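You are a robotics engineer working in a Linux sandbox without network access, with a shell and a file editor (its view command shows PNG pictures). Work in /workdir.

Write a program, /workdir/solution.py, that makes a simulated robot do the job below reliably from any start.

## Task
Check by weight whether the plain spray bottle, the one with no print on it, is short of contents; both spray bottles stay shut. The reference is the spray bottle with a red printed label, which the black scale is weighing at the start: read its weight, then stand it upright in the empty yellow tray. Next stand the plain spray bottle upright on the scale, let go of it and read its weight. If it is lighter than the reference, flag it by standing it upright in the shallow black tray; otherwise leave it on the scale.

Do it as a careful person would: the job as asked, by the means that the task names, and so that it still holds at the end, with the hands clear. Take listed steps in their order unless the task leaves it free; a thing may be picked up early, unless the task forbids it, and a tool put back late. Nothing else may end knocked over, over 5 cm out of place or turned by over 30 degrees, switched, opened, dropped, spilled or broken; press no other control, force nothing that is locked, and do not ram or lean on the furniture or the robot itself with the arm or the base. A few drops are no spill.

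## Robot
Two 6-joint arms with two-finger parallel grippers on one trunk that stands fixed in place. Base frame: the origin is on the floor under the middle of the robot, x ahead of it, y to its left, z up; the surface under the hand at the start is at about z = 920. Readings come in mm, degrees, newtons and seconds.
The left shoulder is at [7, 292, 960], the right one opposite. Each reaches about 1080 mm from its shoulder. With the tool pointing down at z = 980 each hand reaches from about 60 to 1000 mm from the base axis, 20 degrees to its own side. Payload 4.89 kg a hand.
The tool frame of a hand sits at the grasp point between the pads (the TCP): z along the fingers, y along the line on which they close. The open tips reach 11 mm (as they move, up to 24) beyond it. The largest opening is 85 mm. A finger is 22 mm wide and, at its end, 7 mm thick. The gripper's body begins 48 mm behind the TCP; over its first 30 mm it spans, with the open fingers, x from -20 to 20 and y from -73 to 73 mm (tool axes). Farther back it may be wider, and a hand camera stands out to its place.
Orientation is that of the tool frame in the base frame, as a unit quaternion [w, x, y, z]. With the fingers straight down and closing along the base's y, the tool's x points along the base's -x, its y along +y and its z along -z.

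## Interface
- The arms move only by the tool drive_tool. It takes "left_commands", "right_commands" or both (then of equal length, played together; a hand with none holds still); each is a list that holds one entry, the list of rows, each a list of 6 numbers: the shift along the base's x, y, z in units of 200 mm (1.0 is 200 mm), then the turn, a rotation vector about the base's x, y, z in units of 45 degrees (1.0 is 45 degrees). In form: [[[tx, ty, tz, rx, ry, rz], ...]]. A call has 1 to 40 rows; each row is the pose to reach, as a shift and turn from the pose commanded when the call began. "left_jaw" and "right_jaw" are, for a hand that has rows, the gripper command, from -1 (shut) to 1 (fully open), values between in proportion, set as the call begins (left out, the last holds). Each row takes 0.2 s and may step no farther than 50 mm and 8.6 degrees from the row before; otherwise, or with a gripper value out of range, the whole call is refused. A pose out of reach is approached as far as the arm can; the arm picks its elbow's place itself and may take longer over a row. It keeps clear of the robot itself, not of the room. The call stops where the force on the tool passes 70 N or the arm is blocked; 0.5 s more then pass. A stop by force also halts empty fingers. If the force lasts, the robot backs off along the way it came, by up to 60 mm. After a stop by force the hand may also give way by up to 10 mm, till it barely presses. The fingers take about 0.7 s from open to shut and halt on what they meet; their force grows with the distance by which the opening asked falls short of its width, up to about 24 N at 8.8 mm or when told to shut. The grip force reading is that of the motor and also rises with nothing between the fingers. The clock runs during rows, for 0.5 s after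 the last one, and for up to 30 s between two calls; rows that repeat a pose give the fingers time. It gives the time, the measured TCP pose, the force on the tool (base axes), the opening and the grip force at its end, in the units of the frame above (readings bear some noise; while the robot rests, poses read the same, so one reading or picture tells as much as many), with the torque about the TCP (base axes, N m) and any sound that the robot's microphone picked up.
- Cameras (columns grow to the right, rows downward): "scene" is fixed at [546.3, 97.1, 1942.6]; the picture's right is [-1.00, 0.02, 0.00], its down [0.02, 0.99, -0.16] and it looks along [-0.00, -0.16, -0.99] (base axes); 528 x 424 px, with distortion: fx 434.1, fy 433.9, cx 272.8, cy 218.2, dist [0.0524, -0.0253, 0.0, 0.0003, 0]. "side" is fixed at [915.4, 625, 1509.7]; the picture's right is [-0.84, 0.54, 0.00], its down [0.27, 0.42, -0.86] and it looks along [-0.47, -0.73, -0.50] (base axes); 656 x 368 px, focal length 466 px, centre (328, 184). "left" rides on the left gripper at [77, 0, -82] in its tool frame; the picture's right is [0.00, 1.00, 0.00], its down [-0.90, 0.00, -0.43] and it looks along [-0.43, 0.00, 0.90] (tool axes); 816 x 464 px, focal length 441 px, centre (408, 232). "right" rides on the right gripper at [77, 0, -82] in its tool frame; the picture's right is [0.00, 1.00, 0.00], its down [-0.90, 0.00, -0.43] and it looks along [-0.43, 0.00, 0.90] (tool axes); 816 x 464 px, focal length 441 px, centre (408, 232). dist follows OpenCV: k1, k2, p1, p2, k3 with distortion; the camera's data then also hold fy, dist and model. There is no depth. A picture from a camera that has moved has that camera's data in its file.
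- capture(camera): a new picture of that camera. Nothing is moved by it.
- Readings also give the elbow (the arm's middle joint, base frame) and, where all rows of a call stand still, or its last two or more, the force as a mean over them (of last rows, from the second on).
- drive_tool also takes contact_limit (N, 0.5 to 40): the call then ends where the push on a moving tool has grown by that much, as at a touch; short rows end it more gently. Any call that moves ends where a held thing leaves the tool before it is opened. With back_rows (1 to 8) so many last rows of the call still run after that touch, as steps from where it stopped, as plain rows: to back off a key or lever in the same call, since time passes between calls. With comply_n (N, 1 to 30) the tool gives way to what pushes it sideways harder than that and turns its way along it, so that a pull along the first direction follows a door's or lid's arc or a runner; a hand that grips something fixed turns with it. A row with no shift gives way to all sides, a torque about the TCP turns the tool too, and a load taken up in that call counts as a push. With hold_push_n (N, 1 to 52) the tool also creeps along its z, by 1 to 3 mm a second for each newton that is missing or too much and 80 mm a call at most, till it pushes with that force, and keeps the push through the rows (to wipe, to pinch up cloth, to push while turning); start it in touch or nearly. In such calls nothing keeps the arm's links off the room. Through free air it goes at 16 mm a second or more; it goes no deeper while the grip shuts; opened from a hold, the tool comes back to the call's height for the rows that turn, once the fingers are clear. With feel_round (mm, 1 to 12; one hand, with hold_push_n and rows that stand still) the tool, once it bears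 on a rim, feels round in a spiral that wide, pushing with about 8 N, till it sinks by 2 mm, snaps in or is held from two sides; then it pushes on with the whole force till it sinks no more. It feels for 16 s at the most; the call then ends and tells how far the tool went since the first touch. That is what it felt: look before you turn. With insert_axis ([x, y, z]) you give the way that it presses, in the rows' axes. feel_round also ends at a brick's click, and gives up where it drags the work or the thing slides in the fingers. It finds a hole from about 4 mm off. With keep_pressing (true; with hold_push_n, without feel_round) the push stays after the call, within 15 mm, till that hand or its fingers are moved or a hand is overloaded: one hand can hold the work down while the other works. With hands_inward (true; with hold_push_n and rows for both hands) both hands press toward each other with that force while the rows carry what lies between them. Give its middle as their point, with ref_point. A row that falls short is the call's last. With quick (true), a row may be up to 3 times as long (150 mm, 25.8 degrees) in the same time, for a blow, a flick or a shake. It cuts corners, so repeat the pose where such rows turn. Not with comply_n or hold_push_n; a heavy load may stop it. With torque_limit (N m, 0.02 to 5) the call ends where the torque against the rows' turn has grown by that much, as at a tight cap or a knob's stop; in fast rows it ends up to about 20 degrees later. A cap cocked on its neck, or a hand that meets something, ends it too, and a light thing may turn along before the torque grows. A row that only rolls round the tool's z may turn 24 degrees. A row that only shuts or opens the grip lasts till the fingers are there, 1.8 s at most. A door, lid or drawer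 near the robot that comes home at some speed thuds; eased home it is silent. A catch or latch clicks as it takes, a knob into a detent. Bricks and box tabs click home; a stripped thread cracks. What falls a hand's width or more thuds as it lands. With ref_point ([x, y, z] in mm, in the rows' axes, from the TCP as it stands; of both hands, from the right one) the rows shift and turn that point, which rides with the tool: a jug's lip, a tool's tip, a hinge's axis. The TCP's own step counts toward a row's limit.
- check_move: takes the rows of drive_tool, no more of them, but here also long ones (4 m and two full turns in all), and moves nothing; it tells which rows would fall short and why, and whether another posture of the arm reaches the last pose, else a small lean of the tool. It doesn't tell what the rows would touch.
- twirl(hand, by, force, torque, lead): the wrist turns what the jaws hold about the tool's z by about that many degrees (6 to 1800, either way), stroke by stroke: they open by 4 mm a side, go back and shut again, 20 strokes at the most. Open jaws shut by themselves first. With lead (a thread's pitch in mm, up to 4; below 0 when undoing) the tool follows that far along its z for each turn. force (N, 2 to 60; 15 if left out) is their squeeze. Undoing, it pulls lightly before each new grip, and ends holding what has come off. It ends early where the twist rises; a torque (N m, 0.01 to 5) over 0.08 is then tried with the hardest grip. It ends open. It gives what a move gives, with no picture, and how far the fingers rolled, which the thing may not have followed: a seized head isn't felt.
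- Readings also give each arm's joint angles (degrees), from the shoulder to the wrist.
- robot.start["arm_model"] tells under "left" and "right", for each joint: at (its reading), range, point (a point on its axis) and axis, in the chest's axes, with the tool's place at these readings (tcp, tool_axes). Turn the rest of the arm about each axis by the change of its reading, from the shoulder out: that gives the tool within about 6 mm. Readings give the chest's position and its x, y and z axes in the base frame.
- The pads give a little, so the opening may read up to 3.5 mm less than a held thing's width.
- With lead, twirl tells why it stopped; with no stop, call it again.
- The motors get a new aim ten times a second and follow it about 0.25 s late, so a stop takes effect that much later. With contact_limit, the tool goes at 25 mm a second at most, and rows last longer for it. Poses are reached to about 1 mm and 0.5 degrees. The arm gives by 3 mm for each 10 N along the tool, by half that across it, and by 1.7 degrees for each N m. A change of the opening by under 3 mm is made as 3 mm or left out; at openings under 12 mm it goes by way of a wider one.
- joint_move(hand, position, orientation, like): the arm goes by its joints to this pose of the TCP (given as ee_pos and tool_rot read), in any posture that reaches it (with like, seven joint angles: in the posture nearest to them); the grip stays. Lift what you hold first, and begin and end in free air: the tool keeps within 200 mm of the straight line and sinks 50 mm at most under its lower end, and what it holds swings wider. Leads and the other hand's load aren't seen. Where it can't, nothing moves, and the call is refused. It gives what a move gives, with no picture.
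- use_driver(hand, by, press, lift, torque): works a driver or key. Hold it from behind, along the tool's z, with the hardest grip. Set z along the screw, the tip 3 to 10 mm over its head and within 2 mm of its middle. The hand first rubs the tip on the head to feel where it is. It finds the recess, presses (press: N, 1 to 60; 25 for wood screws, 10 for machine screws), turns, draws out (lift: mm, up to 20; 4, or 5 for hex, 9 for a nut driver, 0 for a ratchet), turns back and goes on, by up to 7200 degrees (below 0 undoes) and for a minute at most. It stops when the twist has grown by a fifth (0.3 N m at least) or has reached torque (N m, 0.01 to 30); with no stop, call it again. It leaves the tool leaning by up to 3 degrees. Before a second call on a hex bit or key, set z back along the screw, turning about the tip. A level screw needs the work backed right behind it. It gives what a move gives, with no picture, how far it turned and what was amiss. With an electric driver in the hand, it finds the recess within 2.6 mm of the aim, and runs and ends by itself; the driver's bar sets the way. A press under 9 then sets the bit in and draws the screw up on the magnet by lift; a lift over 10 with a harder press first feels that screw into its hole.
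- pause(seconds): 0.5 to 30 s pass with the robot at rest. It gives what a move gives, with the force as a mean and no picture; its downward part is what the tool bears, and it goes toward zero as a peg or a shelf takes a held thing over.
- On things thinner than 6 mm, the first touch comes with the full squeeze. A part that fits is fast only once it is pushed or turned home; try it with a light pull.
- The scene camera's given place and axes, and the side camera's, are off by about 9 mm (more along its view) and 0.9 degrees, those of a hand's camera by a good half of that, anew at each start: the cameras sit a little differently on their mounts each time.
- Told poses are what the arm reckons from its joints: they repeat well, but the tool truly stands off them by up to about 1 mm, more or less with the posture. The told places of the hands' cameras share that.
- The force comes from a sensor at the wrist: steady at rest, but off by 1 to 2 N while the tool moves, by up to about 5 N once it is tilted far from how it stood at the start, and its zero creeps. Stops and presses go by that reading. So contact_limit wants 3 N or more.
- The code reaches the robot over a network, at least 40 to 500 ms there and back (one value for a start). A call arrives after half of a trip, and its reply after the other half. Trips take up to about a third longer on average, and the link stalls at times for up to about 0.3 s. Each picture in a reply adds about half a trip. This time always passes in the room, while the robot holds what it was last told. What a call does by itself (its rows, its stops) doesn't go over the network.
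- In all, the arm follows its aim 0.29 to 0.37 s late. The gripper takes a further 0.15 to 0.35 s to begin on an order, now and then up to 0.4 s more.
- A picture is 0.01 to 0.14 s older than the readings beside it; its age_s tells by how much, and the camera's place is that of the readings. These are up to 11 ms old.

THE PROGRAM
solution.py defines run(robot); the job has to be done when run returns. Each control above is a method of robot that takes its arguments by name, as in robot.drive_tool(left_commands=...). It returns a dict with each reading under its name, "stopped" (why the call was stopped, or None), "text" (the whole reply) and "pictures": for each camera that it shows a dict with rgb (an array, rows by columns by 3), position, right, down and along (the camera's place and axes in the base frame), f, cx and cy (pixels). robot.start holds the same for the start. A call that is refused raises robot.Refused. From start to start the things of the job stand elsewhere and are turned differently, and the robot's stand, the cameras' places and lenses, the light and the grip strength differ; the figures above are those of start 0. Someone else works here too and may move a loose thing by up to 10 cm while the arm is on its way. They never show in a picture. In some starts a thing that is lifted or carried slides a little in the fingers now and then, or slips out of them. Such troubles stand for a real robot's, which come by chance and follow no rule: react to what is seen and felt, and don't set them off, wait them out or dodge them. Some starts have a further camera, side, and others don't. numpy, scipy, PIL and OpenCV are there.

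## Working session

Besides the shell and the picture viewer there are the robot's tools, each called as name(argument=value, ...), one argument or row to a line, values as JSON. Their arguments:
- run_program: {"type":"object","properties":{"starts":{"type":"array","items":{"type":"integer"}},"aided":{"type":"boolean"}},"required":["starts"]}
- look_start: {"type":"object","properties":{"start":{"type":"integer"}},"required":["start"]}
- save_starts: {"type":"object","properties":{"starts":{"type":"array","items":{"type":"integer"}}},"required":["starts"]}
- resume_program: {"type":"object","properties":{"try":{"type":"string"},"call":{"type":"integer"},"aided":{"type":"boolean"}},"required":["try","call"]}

Start 0 reads:
clock: 0.0
left_ee_pos: [461.7, 108.9, 1189.1]
left_tool_rot: [0.0, 0.0, 1.0, 0.0]
left_contact_force: [0.0, 0.0, 0.0]
left_moment: [0.0, 0.0, 0.0]
left_gripper_width: 85.2
left_finger_force: 0.1
left_joint angles: [22.5, 0.1, 0.0, 83.2, 83.3, 90.0, 22.5]
left_elbow: [58.0, 413.1, 1385.0]
right_ee_pos: [485.2, -280.4, 1239.8]
right_tool_rot: [0.0, -0.002, 1.0, 0.0]
right_contact_force: [0.0, 0.0, 0.0]
right_moment: [0.0, 0.0, 0.0]
right_gripper_width: 85.2
right_finger_force: 0.0
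right_joint angles: [0.8, -7.0, 0.0, 82.3, 75.2, 90.0, 0.6]
right_elbow: [8.0, -414.0, 1381.8]
chest position: [0.2, 0.2, 960.1]
chest axes: [[1.0, -0.0002, 0.0], [0.0002, 1.0, 0.0], [0.0, 0.0, 1.0]]
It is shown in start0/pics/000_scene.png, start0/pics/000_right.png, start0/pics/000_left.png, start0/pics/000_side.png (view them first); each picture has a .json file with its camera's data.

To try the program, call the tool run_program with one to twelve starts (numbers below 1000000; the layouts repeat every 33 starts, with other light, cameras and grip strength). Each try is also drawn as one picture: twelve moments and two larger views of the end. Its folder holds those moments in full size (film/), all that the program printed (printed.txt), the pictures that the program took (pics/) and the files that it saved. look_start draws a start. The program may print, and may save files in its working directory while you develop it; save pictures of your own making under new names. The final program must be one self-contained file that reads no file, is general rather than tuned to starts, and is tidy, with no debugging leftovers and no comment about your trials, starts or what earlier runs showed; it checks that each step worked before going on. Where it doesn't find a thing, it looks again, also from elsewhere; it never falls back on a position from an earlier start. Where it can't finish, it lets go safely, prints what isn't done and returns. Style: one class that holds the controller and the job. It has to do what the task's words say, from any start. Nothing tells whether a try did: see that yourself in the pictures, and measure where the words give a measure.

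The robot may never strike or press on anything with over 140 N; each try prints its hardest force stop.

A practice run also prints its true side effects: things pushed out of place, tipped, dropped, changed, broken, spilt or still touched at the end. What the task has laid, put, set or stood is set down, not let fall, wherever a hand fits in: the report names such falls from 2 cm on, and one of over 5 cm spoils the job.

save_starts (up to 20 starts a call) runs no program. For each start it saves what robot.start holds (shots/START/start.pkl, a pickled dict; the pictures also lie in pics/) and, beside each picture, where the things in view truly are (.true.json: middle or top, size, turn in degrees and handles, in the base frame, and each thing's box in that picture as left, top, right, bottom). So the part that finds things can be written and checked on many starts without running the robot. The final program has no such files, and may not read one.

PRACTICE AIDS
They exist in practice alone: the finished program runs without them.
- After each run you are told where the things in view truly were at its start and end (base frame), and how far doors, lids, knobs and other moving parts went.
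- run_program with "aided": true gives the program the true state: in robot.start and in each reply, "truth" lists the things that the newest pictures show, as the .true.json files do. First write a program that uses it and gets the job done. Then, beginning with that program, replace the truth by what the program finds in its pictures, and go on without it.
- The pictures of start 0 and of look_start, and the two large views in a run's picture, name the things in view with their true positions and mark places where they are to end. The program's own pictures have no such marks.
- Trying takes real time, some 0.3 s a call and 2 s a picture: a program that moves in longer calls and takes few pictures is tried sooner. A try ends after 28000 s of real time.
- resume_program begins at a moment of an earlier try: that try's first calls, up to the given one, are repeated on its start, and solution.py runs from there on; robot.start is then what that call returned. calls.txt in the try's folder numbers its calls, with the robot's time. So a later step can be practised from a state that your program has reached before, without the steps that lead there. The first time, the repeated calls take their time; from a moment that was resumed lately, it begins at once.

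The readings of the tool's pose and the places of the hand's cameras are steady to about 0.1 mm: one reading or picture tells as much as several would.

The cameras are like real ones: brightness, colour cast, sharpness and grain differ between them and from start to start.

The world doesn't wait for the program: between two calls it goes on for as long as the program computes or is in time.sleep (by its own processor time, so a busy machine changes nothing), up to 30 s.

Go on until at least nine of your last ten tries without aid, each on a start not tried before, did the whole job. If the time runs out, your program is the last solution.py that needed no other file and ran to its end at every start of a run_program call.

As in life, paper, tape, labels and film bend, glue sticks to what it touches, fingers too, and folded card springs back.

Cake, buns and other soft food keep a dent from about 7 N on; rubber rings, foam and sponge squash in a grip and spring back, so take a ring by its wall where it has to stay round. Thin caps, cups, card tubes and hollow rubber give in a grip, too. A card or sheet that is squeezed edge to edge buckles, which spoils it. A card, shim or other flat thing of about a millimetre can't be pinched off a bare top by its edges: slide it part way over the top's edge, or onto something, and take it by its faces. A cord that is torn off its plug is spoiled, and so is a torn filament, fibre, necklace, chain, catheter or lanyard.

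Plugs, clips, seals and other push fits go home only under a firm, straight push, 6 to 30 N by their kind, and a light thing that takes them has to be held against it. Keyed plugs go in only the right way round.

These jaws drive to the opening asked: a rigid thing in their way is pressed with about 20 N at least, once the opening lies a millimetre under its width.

```bash
cd /workdir; ls -laR . | head -50; cat start0/pics/*.json; python3 -c "import cv2, scipy, numpy, PIL; print(cv2.__version__, scipy.__version__, numpy.__version__, PIL.__version__)"; nproc; free -g; python3 --version
```

```text
.:
total 16
drwxr-xr-x  4 agent agent 4096 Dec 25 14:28 .
drwxr-xr-x 22 root  root  4096 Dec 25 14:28 ..
drwxr-xr-x  2 agent agent 4096 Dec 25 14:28 pics
drwxr-xr-x  3 agent agent 4096 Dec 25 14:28 start0

./pics:
total 8
drwxr-xr-x 2 agent agent 4096 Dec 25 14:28 .
drwxr-xr-x 4 agent agent 4096 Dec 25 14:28 ..

./start0:
total 12
drwxr-xr-x 3 agent agent 4096 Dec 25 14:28 .
drwxr-xr-x 4 agent agent 4096 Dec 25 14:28 ..
drwxr-xr-x 2 agent agent 4096 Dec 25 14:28 pics

./start0/pics:
total 1720
drwxr-xr-x 2 agent agent   4096 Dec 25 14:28 .
drwxr-xr-x 3 agent agent   4096 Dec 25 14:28 ..
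-rw-r--r-- 1 agent agent    193 Jan  1  1970 000_left.json
-rw-r--r-- 1 agent agent 526623 Jan  1  1970 000_left.png
-rw-r--r-- 1 agent agent    196 Jan  1  1970 000_right.json
-rw-r--r-- 1 agent agent 516868 Jan  1  1970 000_right.png
-rw-r--r-- 1 agent agent    268 Jan  1  1970 000_scene.json
-rw-r--r-- 1 agent agent 309247 Jan  1  1970 000_scene.png
-rw-r--r-- 1 agent agent    196 Jan  1  1970 000_side.json
-rw-r--r-- 1 agent agent 374310 Jan  1  1970 000_side.png
{"position": [383.8, 108.4, 1269.4], "right": [0.0005, 1.0, -0.003], "down": [0.9025, 0.0009, 0.4309], "along": [0.4309, -0.0029, -0.9025], "f": 440.6, "cx": 408.0, "cy": 232.0, "age_s": 0.023}{"position": [408.0, -280.7, 1320.8], "right": [-0.0015, 1.0, -0.0027], "down": [0.9029, 0.0026, 0.4298], "along": [0.4298, -0.0018, -0.9029], "f": 440.6, "cx": 408.0, "cy": 232.0, "age_s": 0.021}{"position": [546.3, 97.1, 1942.6], "right": [-0.9998, 0.0203, 0.0], "down": [0.02, 0.9875, -0.1564], "along": [-0.0032, -0.1563, -0.9877], "f": 434.1, "cx": 272.8, "cy": 218.2, "fy": 433.9, "dist": [0.0524, -0.0253, 0.0, 0.0003, 0], "model": "radial", "age_s": 0.082}{"position": [915.4, 625.0, 1509.7], "right": [-0.8389, 0.5443, 0.0], "down": [0.2733, 0.4212, -0.8648], "along": [-0.4707, -0.7255, -0.5021], "f": 466.5, "cx": 328.0, "cy": 184.0, "age_s": 0.057}4.12.0 1.16.1 2.3.5 12.3.0
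2
               total        used        free      shared  buff/cache   available
Mem:               3           0           3           0           0           3
Swap:              0           0           0
Python 3.13.15
```

View /workdir/start0/pics/000_scene.png

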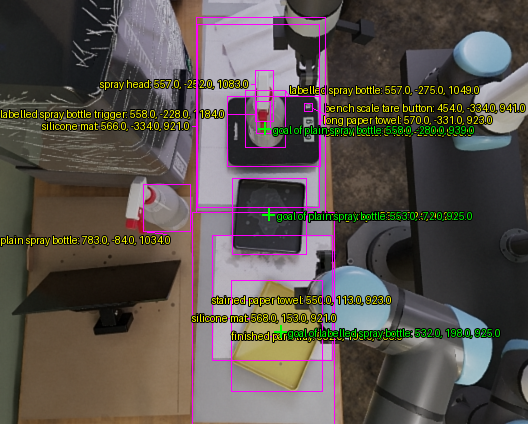

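View /workdir/start0/pics/000_right.png

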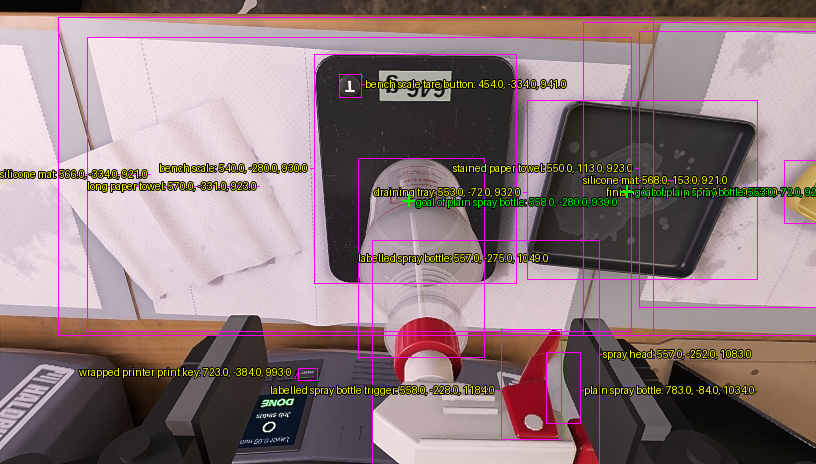

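View /workdir/start0/pics/000_left.png

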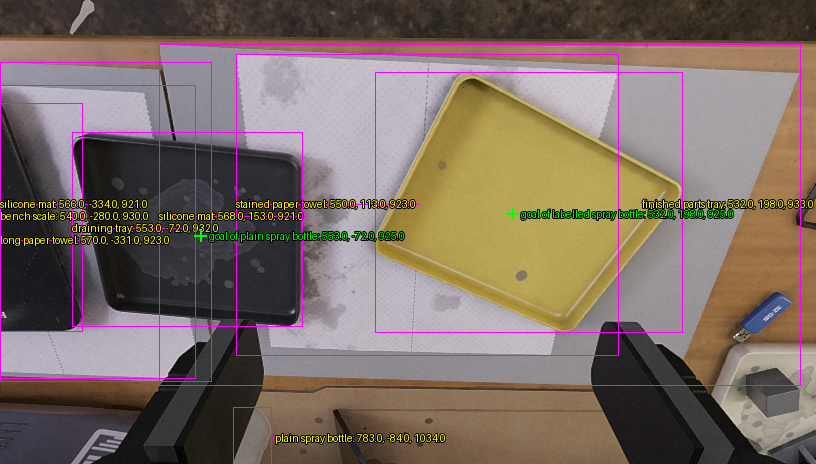

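View /workdir/start0/pics/000_side.png

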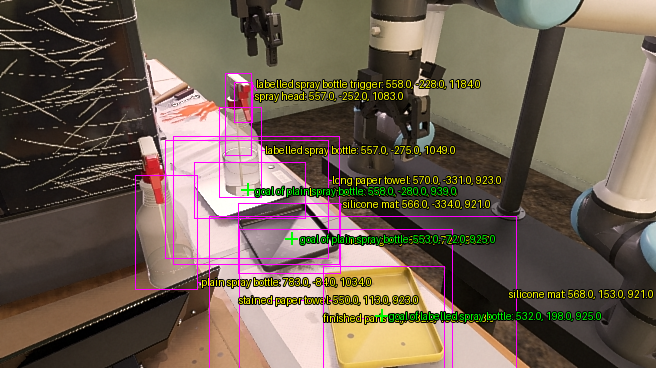

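save_starts(
  starts=[0,1,2,3,4,5,6,7,8,9,10,11,12,13,14,15,16,17,18,19],
)

```text
shots/0: start.pkl, pics/000_scene.true.json, pics/000_right.true.json, pics/000_left.true.json, pics/000_side.true.json
shots/1: start.pkl, pics/000_scene.true.json, pics/000_right.true.json, pics/000_left.true.json, pics/000_side.true.json
shots/2: start.pkl, pics/000_scene.true.json, pics/000_right.true.json, pics/000_left.true.json, pics/000_side.true.json
shots/3: start.pkl, pics/000_scene.true.json, pics/000_right.true.json, pics/000_left.true.json, pics/000_side.true.json
shots/4: start.pkl, pics/000_scene.true.json, pics/000_right.true.json, pics/000_left.true.json, pics/000_side.true.json
shots/5: start.pkl, pics/000_scene.true.json, pics/000_right.true.json, pics/000_left.true.json, pics/000_side.true.json
shots/6: start.pkl, pics/000_scene.true.json, pics/000_right.true.json, pics/000_left.true.json, pics/000_side.true.json
shots/7: start.pkl, pics/000_scene.true.json, pics/000_right.true.json, pics/000_left.true.json, pics/000_side.true.json
shots/8: start.pkl, pics/000_scene.true.json, pics/000_right.true.json, pics/000_left.true.json, pics/000_side.true.json
shots/9: start.pkl, pics/000_scene.true.json, pics/000_right.true.json, pics/000_left.true.json, pics/000_side.true.json
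shots/10: start.pkl, pics/000_scene.true.json, pics/000_right.true.json, pics/000_left.true.json, pics/000_side.true.json
shots/11: start.pkl, pics/000_scene.true.json, pics/000_right.true.json, pics/000_left.true.json, pics/000_side.true.json
shots/12: start.pkl, pics/000_scene.true.json, pics/000_right.true.json, pics/000_left.true.json, pics/000_side.true.json
shots/13: start.pkl, pics/000_scene.true.json, pics/000_right.true.json, pics/000_left.true.json, pics/000_side.true.json
shots/14: start.pkl, pics/000_scene.true.json, pics/000_right.true.json, pics/000_left.true.json, pics/000_side.true.json
shots/15: start.pkl, pics/000_scene.true.json, pics/000_right.true.json, pics/000_left.true.json, pics/000_side.true.json
shots/16: start.pkl, pics/000_scene.true.json, pics/000_right.true.json, pics/000_left.true.json, pics/000_side.true.json
shots/17: start.pkl, pics/000_scene.true.json, pics/000_right.true.json, pics/000_left.true.json, pics/000_side.true.json
shots/18: start.pkl, pics/000_scene.true.json, pics/000_right.true.json, pics/000_left.true.json, pics/000_side.true.json
shots/19: start.pkl, pics/000_scene.true.json, pics/000_right.true.json, pics/000_left.true.json, pics/000_side.true.json
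```

```bash
cd /workdir; ls -R shots/0; cat shots/0/pics/000_scene.true.json | python3 -m json.tool --compact; python3 -c "
import pickle
d=pickle.load(open('shots/0/start.pkl','rb'))
for k,v in d.items():
    if k=='pictures':
        for c,p in v.items(): print(c,{a:(b if a!='rgb' else b.shape) for a,b in p.items()})
    else: print(k,repr(v))
"
```

```text
shots/0:
pics
start.pkl

shots/0/pics:
000_left.json
000_left.png
000_left.true.json
000_right.json
000_right.png
000_right.true.json
000_scene.json
000_scene.png
000_scene.true.json
000_side.json
000_side.png
000_side.true.json
{"time_s":0.0,"things":[{"name":"labelled spray bottle","centre":[557.0,-275.0,1049.0],"size":[85.0,81.0,220.0],"yaw":-92.0,"tilt":1,"foot_top_z":[938.0,1160.0],"box":[245,90,285,147]},{"name":"finished parts tray","top":[532.0,198.0,925.0],"size":[180.0,140.0],"yaw":64.0},{"name":"plain spray bottle","centre":[783.0,-84.0,1034.0],"size":[85.0,81.0,220.0],"yaw":-98.0,"tilt":0,"foot_top_z":[924.0,1144.0],"box":[143,184,190,231]},{"name":"bench scale pan","top":[558.0,-280.0,939.0],"size":[146.0,140.0],"yaw":-90.0},{"name":"draining tray","top":[553.0,-72.0,925.0],"size":[150.0,140.0],"yaw":-96.0},{"name":"spray head","centre":[557.0,-252.0,1083.0],"size":[97.0,33.0,260.0],"yaw":-92.0,"tilt":1,"foot_top_z":[952.0,1214.0],"box":[255,70,273,121]},{"name":"labelled spray bottle trigger","centre":[558.0,-228.0,1184.0],"handles":[[558.0,-213.0,1154.0]],"moves":"turns","axis":[-1.0,0.03,0.0],"pivot":[558.0,-234.0,1203.0],"now":-0.0,"shut_open":[0.0,20.0],"box":[256,101,270,133]},{"name":"stained paper towel","centre":[550.0,113.0,923.0],"corners":[[688.0,249.0,923.0],[421.0,258.0,923.0],[410.0,-21.0,923.0],[679.0,-31.0,923.0]],"top_z":926.0,"own_corners":[[421.0,258.0,923.0],[410.0,-21.0,923.0],[679.0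,-31.0,923.0],[688.0,249.0,923.0]],"lies_open":1.0,"box":[212,235,332,360]},{"name":"finished parts tray","centre":[532.0,198.0,933.0],"size":[200.0,160.0,20.0],"yaw":64.0,"tilt":0,"foot_top_z":[923.0,943.0],"box":[231,280,322,391]},{"name":"silicone mat","centre":[568.0,153.0,921.0],"corners":[[732.0,382.0,921.0],[420.0,393.0,921.0],[404.0,-76.0,921.0],[716.0,-87.0,921.0]],"top_z":921.0,"own_corners":[[420.0,393.0,921.0],[404.0,-76.0,921.0],[716.0,-87.0,921.0],[732.0,382.0,921.0]],"lies_open":1.0,"box":[192,212,334,424]},{"name":"bench scale tare button","centre":[454.0,-334.0,941.0],"handles":[[454.0,-334.0,943.0]],"moves":"slides","axis":[0.0,-0.02,-1.0],"now":-0.0,"shut_open":[0.0,2.0],"box":[304,103,312,111]},{"name":"bench scale","centre":[540.0,-280.0,930.0],"size":[170.0,220.0,18.0],"yaw":-90.0,"tilt":1,"foot_top_z":[920.0,941.0],"box":[227,96,320,166]},{"name":"draining tray","centre":[553.0,-72.0,932.0],"size":[170.0,160.0,18.0],"yaw":-96.0,"tilt":0,"foot_top_z":[923.0,941.0],"box":[232,178,306,254]},{"name":"long paper towel","centre":[570.0,-331.0,923.0],"corners":[[722.0,-106.0,923.0],[438.0,-94.0,923.0],[418.0,-557.0,923.0],[703.0,-568.0,923.0]],"top_z":934.0,"own_corners":[[438.0,-94.0,923.0],[418.0,-557.0,923.0],[703.0,-568.0,923.0],[722.0,-106.0,923.0]],"lies_open":1.0,"box":[197,24,319,207]},{"name":"silicone mat","centre":[566.0,-334.0,921.0],"corners":[[728.0,-91.0,921.0],[421.0,-79.0,921.0],[403.0,-577.0,921.0],[711.0,-587.0,921.0]],"top_z":927.0,"own_corners":[[421.0,-79.0,921.0],[403.0,-577.0,921.0],[711.0,-587.0,921.0],[728.0,-91.0,921.0]],"lies_open":1.0,"box":[196,17,325,212]},{"name":"wrapped printer print key","centre":[723.0,-384.0,993.0],"handles":[[721.0,-384.0,993.0]],"moves":"slides","axis":[0.99,0.1,0.0],"now":-0.0,"shut_open":[0.0,2.0]}]}
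stopped None
text 'clock: 0.0\nleft_ee_pos: [461.7, 108.9, 1189.1]\nleft_tool_rot: [0.0, 0.0, 1.0, 0.0]\nleft_contact_force: [0.0, 0.0, 0.0]\nleft_moment: [0.0, 0.0, 0.0]\nleft_gripper_width: 85.2\nleft_finger_force: 0.1\nleft_joint angles: [22.5, 0.1, 0.0, 83.2, 83.3, 90.0, 22.5]\nleft_elbow: [58.0, 413.1, 1385.0]\nright_ee_pos: [485.2, -280.4, 1239.8]\nright_tool_rot: [0.0, -0.002, 1.0, 0.0]\nright_contact_force: [0.0, 0.0, 0.0]\nright_moment: [0.0, 0.0, 0.0]\nright_gripper_width: 85.2\nright_finger_force: 0.0\nright_joint angles: [0.8, -7.0, 0.0, 82.3, 75.2, 90.0, 0.6]\nright_elbow: [8.0, -414.0, 1381.8]\nchest position: [0.2, 0.2, 960.1]\nchest axes: [[1.0, -0.0002, 0.0], [0.0002, 1.0, 0.0], [0.0, 0.0, 1.0]]'
clock 0.0
left_ee_pos [461.7, 108.9, 1189.1]
left_tool_rot [0.0, 0.0, 1.0, 0.0]
left_contact_force [0.0, 0.0, 0.0]
left_moment [0.0, 0.0, 0.0]
left_gripper_width 85.2
left_finger_force 0.1
left_joint angles [22.5, 0.1, 0.0, 83.2, 83.3, 90.0, 22.5]
left_elbow [58.0, 413.1, 1385.0]
right_ee_pos [485.2, -280.4, 1239.8]
right_tool_rot [0.0, -0.002, 1.0, 0.0]
right_contact_force [0.0, 0.0, 0.0]
right_moment [0.0, 0.0, 0.0]
right_gripper_width 85.2
right_finger_force 0.0
right_joint angles [0.8, -7.0, 0.0, 82.3, 75.2, 90.0, 0.6]
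right_elbow [8.0, -414.0, 1381.8]
chest position [0.2, 0.2, 960.1]
chest axes [[1.0, -0.0002, 0.0], [0.0002, 1.0, 0.0], [0.0, 0.0, 1.0]]
scene {'position': array([ 546.3,   97.1, 1942.6]), 'right': array([-0.9998,  0.0203,  0.    ]), 'down': array([ 0.02  ,  0.9875, -0.1564]), 'along': array([-0.0032, -0.1563, -0.9877]), 'f': 434.1, 'cx': 272.8, 'cy': 218.2, 'fy': 433.9, 'dist': array([ 0.0524, -0.0253,  0.    ,  0.0003,  0.    ]), 'model': 'radial', 'age_s': 0.082, 'rgb': (424, 528, 3)}
right {'position': array([ 408. , -280.7, 1320.8]), 'right': array([-0.0015,  1.    , -0.0027]), 'down': array([0.9029, 0.0026, 0.4298]), 'along': array([ 0.4298, -0.0018, -0.9029]), 'f': 440.6, 'cx': 408.0, 'cy': 232.0, 'age_s': 0.021, 'rgb': (464, 816, 3)}
left {'position': array([ 383.8,  108.4, 1269.4]), 'right': array([ 5.e-04,  1.e+00, -3.e-03]), 'down': array([9.025e-01, 9.000e-04, 4.309e-01]), 'along': array([ 0.4309, -0.0029, -0.9025]), 'f': 440.6, 'cx': 408.0, 'cy': 232.0, 'age_s': 0.023, 'rgb': (464, 816, 3)}
side {'position': array([ 915.4,  625. , 1509.7]), 'right': array([-0.8389,  0.5443,  0.    ]), 'down': array([ 0.2733,  0.4212, -0.8648]), 'along': array([-0.4707, -0.7255, -0.5021]), 'f': 466.5, 'cx': 328.0, 'cy': 184.0, 'age_s': 0.057, 'rgb': (368, 656, 3)}
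arm_model {'left': {'at': [22.45, 0.09, 0.0, 83.16, 83.27, 89.98, 22.5], 'range': [[-170.0, 170.0], [-95.0, 112.0], [0.0, 0.0], [2.0, 164.0], [-66.0, 273.0], [-170.0, 170.0], [-175.0, 175.0]], 'point': [[60.0, 420.0, 0.0], [7.3, 292.5, 0.0], [7.3, 292.5, 0.0], [57.9, 413.3, 425.0], [417.7, 264.6, 471.1], [369.2, 147.3, 471.1], [461.6, 109.0, 371.2]], 'axis': [[0.0, 0.0, -1.0], [0.3819, 0.9242, 0.0], [0.0, 0.0, 0.0], [0.3819, 0.9242, 0.0], [-0.3819, -0.9242, 0.0], [0.9242, -0.3819, 0.0005], [-0.0003, 0.0005, 1.0]], 'slides': [False, False, False, False, False, False, False], 'tcp': [461.7, 108.9, 229.1], 'tool_axes': [[-1.0, -0.0009, -0.0003], [-0.0009, 1.0, -0.0005], [0.0003, -0.0005, -1.0]]}, 'right': {'at': [0.77, -7.03, 0.0, 82.26, 75.21, 90.02, 0.6], 'range': [[-170.0, 170.0], [-95.0, 112.0], [0.0, 0.0], [2.0, 164.0], [-66.0, 273.0], [-170.0, 170.0], [-175.0, 175.0]], 'point': [[60.0, -420.0, 0.0], [58.1, -282.0, 0.0], [58.1, -282.0, 0.0], [7.9, -413.7, 421.8], [386.9, -408.6, 521.7], [385.2, -281.6, 521.7], [485.2, -280.3, 421.7]], 'axis': [[0.0, 0.0, 1.0], [-0.0135, 0.9999, 0.0], [0.0, 0.0, 0.0], [-0.0135, 0.9999, 0.0], [0.0135, -0.9999, 0.0], [-0.9999, -0.0135, 0.0003], [-0.0003, -0.0003, -1.0]], 'slides': [False, False, False, False, False, False, False], 'tcp': [485.1, -280.3, 279.7], 'tool_axes': [[-1.0, -0.003, 0.0003], [-0.003, 1.0, -0.0003], [-0.0003, -0.0003, -1.0]]}}
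```

save_starts(
  starts=[20,21,22,23,24,25,26,27,28,29,30,31,32,33,34,35,36,37,38,39],
)

```text
shots/20: start.pkl, pics/000_scene.true.json, pics/000_right.true.json, pics/000_left.true.json, pics/000_side.true.json
shots/21: start.pkl, pics/000_scene.true.json, pics/000_right.true.json, pics/000_left.true.json, pics/000_side.true.json
shots/22: start.pkl, pics/000_scene.true.json, pics/000_right.true.json, pics/000_left.true.json, pics/000_side.true.json
shots/23: start.pkl, pics/000_scene.true.json, pics/000_right.true.json, pics/000_left.true.json, pics/000_side.true.json
shots/24: start.pkl, pics/000_scene.true.json, pics/000_right.true.json, pics/000_left.true.json, pics/000_side.true.json
shots/25: start.pkl, pics/000_scene.true.json, pics/000_right.true.json, pics/000_left.true.json, pics/000_side.true.json
shots/26: start.pkl, pics/000_scene.true.json, pics/000_right.true.json, pics/000_left.true.json, pics/000_side.true.json
shots/27: start.pkl, pics/000_scene.true.json, pics/000_right.true.json, pics/000_left.true.json, pics/000_side.true.json
shots/28: start.pkl, pics/000_scene.true.json, pics/000_right.true.json, pics/000_left.true.json, pics/000_side.true.json
shots/29: start.pkl, pics/000_scene.true.json, pics/000_right.true.json, pics/000_left.true.json, pics/000_side.true.json
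shots/30: start.pkl, pics/000_scene.true.json, pics/000_right.true.json, pics/000_left.true.json, pics/000_side.true.json
shots/31: start.pkl, pics/000_scene.true.json, pics/000_right.true.json, pics/000_left.true.json, pics/000_side.true.json
shots/32: start.pkl, pics/000_scene.true.json, pics/000_right.true.json, pics/000_left.true.json, pics/000_side.true.json
shots/33: start.pkl, pics/000_scene.true.json, pics/000_right.true.json, pics/000_left.true.json, pics/000_side.true.json
shots/34: start.pkl, pics/000_scene.true.json, pics/000_right.true.json, pics/000_left.true.json, pics/000_side.true.json
shots/35: start.pkl, pics/000_scene.true.json, pics/000_right.true.json, pics/000_left.true.json, pics/000_side.true.json
shots/36: start.pkl, pics/000_scene.true.json, pics/000_right.true.json, pics/000_left.true.json, pics/000_side.true.json
shots/37: start.pkl, pics/000_scene.true.json, pics/000_right.true.json, pics/000_left.true.json, pics/000_side.true.json
shots/38: start.pkl, pics/000_scene.true.json, pics/000_right.true.json, pics/000_left.true.json, pics/000_side.true.json
shots/39: start.pkl, pics/000_scene.true.json, pics/000_right.true.json, pics/000_left.true.json, pics/000_side.true.json
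```

```bash
cd /workdir; mkdir -p dev; cat > dev/common.py <<'E'
import pickle, json, glob, os, numpy as np, cv2
def load(s):
    d=pickle.load(open(f'/workdir/shots/{s}/start.pkl','rb'))
    T={}
    for f in glob.glob(f'/workdir/shots/{s}/pics/*.true.json'):
        for t in json.load(open(f))['things']:
            k=t['name']+('|top' if 'top' in t else '')
            T.setdefault(k,t)
    return d,T
def montage(ims,cols):
    h=max(i.shape[0] for i in ims); w=max(i.shape[1] for i in ims)
    rows=(len(ims)+cols-1)//cols
    M=np.zeros((rows*h,cols*w,3),np.uint8)
    for k,i in enumerate(ims):
        if i.ndim==2: i=np.dstack([i]*3)
        M[k//cols*h:k//cols*h+i.shape[0],k%cols*w:k%cols*w+i.shape[1]]=i
    return M
def save(n,rgb): cv2.imwrite(n,np.ascontiguousarray(rgb[...,::-1]) if rgb.ndim==3 else rgb)
def label(im,t):
    im=np.ascontiguousarray(im).copy(); cv2.putText(im,str(t),(5,20),0,0.7,(0,0,0),4);cv2.putText(im,str(t),(5,20),0,0.7,(255,255,0),2); return im
E
cd dev; python3 -c "
from common import *
for s in range(40):
    d,T=load(s)
    def f(k):
        t=T.get(k)
        if not t: return '-'
        return '%s y%d'%([int(x) for x in t.get('centre',t.get('top'))],t.get('yaw',0))
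    print(s,'L',f('labelled spray bottle'),'P',f('plain spray bottle'),'S',f('bench scale'),'Y',f('finished parts tray'),'B',f('draining tray'),len(d['pictures']))
for k in range(3):
    save(f'm{k}.png',montage([label(load(s)[0]['pictures']['scene']['rgb'],s) for s in range(12*k,12*k+12)],4))
"
```

```text
0 L [557, -275, 1049] y-92 P [783, -84, 1034] y-98 S [540, -280, 930] y-90 Y [532, 198, 933] y64 B [553, -72, 932] y-96 4
1 L [608, -176, 1049] y-92 P [833, 16, 1034] y-98 S [590, -180, 930] y-90 Y [593, 291, 933] y-127 B [624, 43, 932] y171 4
2 L [608, -227, 1049] y-90 P [833, -34, 1034] y-98 S [590, -230, 930] y-90 Y - B [569, -29, 932] y-94 4
3 L [508, -227, 1049] y-90 P [733, -34, 1034] y-98 S [490, -230, 930] y-90 Y [464, 213, 933] y-67 B [468, -32, 932] y-97 4
4 L [558, -126, 1049] y-92 P [783, 66, 1034] y-98 S [540, -130, 930] y-90 Y [521, 335, 933] y-102 B [505, 123, 932] y87 4
5 L [560, -226, 1049] y-92 P [783, -34, 1034] y-98 S [540, -230, 930] y-90 Y - B [519, -33, 932] y-96 4
6 L [508, -286, 1049] y-90 P [733, -84, 1034] y-98 S [490, -280, 930] y-90 Y - B - 4
7 L [512, -275, 1049] y-94 P [733, -84, 1034] y-98 S [490, -280, 930] y-90 Y - B - 4
8 L [608, -228, 1049] y-90 P [833, -34, 1034] y-98 S [590, -230, 930] y-90 Y [546, 231, 933] y-50 B - 4
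9 L [558, -126, 1049] y-90 P [783, 66, 1034] y-98 S [540, -130, 930] y-90 Y [526, 318, 933] y-56 B - 4
10 L [608, -226, 1049] y-92 P [833, -34, 1034] y-98 S [590, -230, 930] y-90 Y [568, 225, 933] y-108 B [602, -27, 932] y163 4
11 L [557, -226, 1049] y-91 P [783, -34, 1034] y-98 S [540, -230, 930] y-90 Y - B - 4
12 L [558, -226, 1049] y-94 P [783, -34, 1034] y-98 S [540, -230, 930] y-90 Y - B - 4
13 L [608, -277, 1049] y-90 P [833, -84, 1034] y-98 S [590, -280, 930] y-90 Y - B [571, -80, 932] y-96 4
14 L [608, -274, 1049] y-90 P [833, -84, 1034] y-98 S [590, -280, 930] y-90 Y [622, 179, 933] y123 B - 4
15 L [608, -326, 1049] y-92 P [833, -134, 1034] y-98 S [590, -330, 930] y-90 Y [544, 181, 933] y131 B - 4
16 L [608, -228, 1049] y-90 P [833, -34, 1034] y-98 S [590, -230, 930] y-90 Y [632, 294, 933] y-160 B [641, -42, 932] y13 4
17 L [557, -174, 1049] y-91 P [783, 16, 1034] y-98 S [540, -180, 930] y-90 Y [489, 326, 933] y42 B [636, 64, 932] y-95 4
18 L [558, -228, 1049] y-90 P [783, -34, 1034] y-98 S [540, -230, 930] y-90 Y [573, 216, 933] y160 B [612, -11, 932] y-8 4
19 L [559, -174, 1049] y-95 P [783, 16, 1034] y-98 S [540, -180, 930] y-90 Y [529, 305, 933] y30 B [633, 21, 932] y93 4
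20 L [607, -176, 1049] y-91 P [833, 16, 1034] y-98 S [590, -180, 930] y-90 Y [525, 291, 933] y-10 B [614, 35, 932] y140 4
21 L [559, -124, 1049] y-90 P [783, 66, 1034] y-98 S [540, -129, 930] y-90 Y [510, 384, 933] y180 B - 4
22 L [559, -174, 1049] y-93 P [783, 16, 1034] y-98 S [540, -179, 930] y-90 Y [598, 243, 933] y-153 B [519, 19, 932] y-94 4
23 L [557, -175, 1049] y-92 P [783, 16, 1034] y-98 S [540, -180, 930] y-90 Y [600, 302, 933] y-179 B [532, 55, 932] y-26 4
24 L [508, -276, 1049] y-90 P [733, -84, 1034] y-98 S [490, -280, 930] y-90 Y - B - 4
25 L [608, -177, 1049] y-90 P [833, 16, 1034] y-98 S [590, -180, 930] y-90 Y [547, 301, 933] y64 B [569, 19, 932] y-94 4
26 L [608, -227, 1049] y-90 P [833, -34, 1034] y-98 S [590, -230, 930] y-90 Y [537, 213, 933] y0 B - 4
27 L [458, -176, 1049] y-90 P [683, 16, 1034] y-98 S [440, -180, 930] y-90 Y - B - 4
28 L [458, -276, 1049] y-91 P [683, -84, 1034] y-98 S [440, -280, 930] y-90 Y - B - 4
29 L [456, -175, 1049] y-92 P [683, 16, 1034] y-98 S [440, -179, 930] y-90 Y - B - 4
30 L [508, -226, 1049] y-90 P [733, -34, 1034] y-98 S [490, -230, 930] y-90 Y [466, 229, 933] y122 B - 4
31 L [607, -176, 1049] y-89 P [833, 16, 1034] y-98 S [590, -180, 930] y-90 Y [519, 285, 933] y177 B [609, 39, 932] y-76 4
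32 L [508, -328, 1049] y-90 P [733, -134, 1034] y-98 S [490, -330, 930] y-90 Y [497, 172, 933] y-164 B [546, -115, 932] y62 4
33 L [557, -275, 1049] y-92 P [783, -84, 1034] y-98 S [540, -280, 930] y-90 Y [532, 198, 933] y64 B [553, -72, 932] y-96 4
34 L [608, -176, 1049] y-92 P [833, 16, 1034] y-98 S [590, -180, 930] y-90 Y [593, 291, 933] y-127 B - 4
35 L [608, -227, 1049] y-90 P [833, -34, 1034] y-98 S [590, -230, 930] y-90 Y [577, 231, 933] y-168 B [569, -30, 932] y-94 4
36 L [508, -227, 1049] y-90 P [733, -34, 1034] y-98 S [490, -230, 930] y-90 Y [464, 213, 933] y-67 B [468, -32, 932] y-97 4
37 L [558, -126, 1049] y-92 P [783, 66, 1034] y-98 S [540, -130, 930] y-90 Y [521, 335, 933] y-102 B [505, 123, 932] y87 4
38 L [560, -226, 1049] y-92 P [783, -34, 1034] y-98 S [540, -230, 930] y-90 Y - B [519, -33, 932] y-96 4
39 L [508, -277, 1049] y-90 P [733, -84, 1034] y-98 S [490, -280, 930] y-90 Y - B - 4
```

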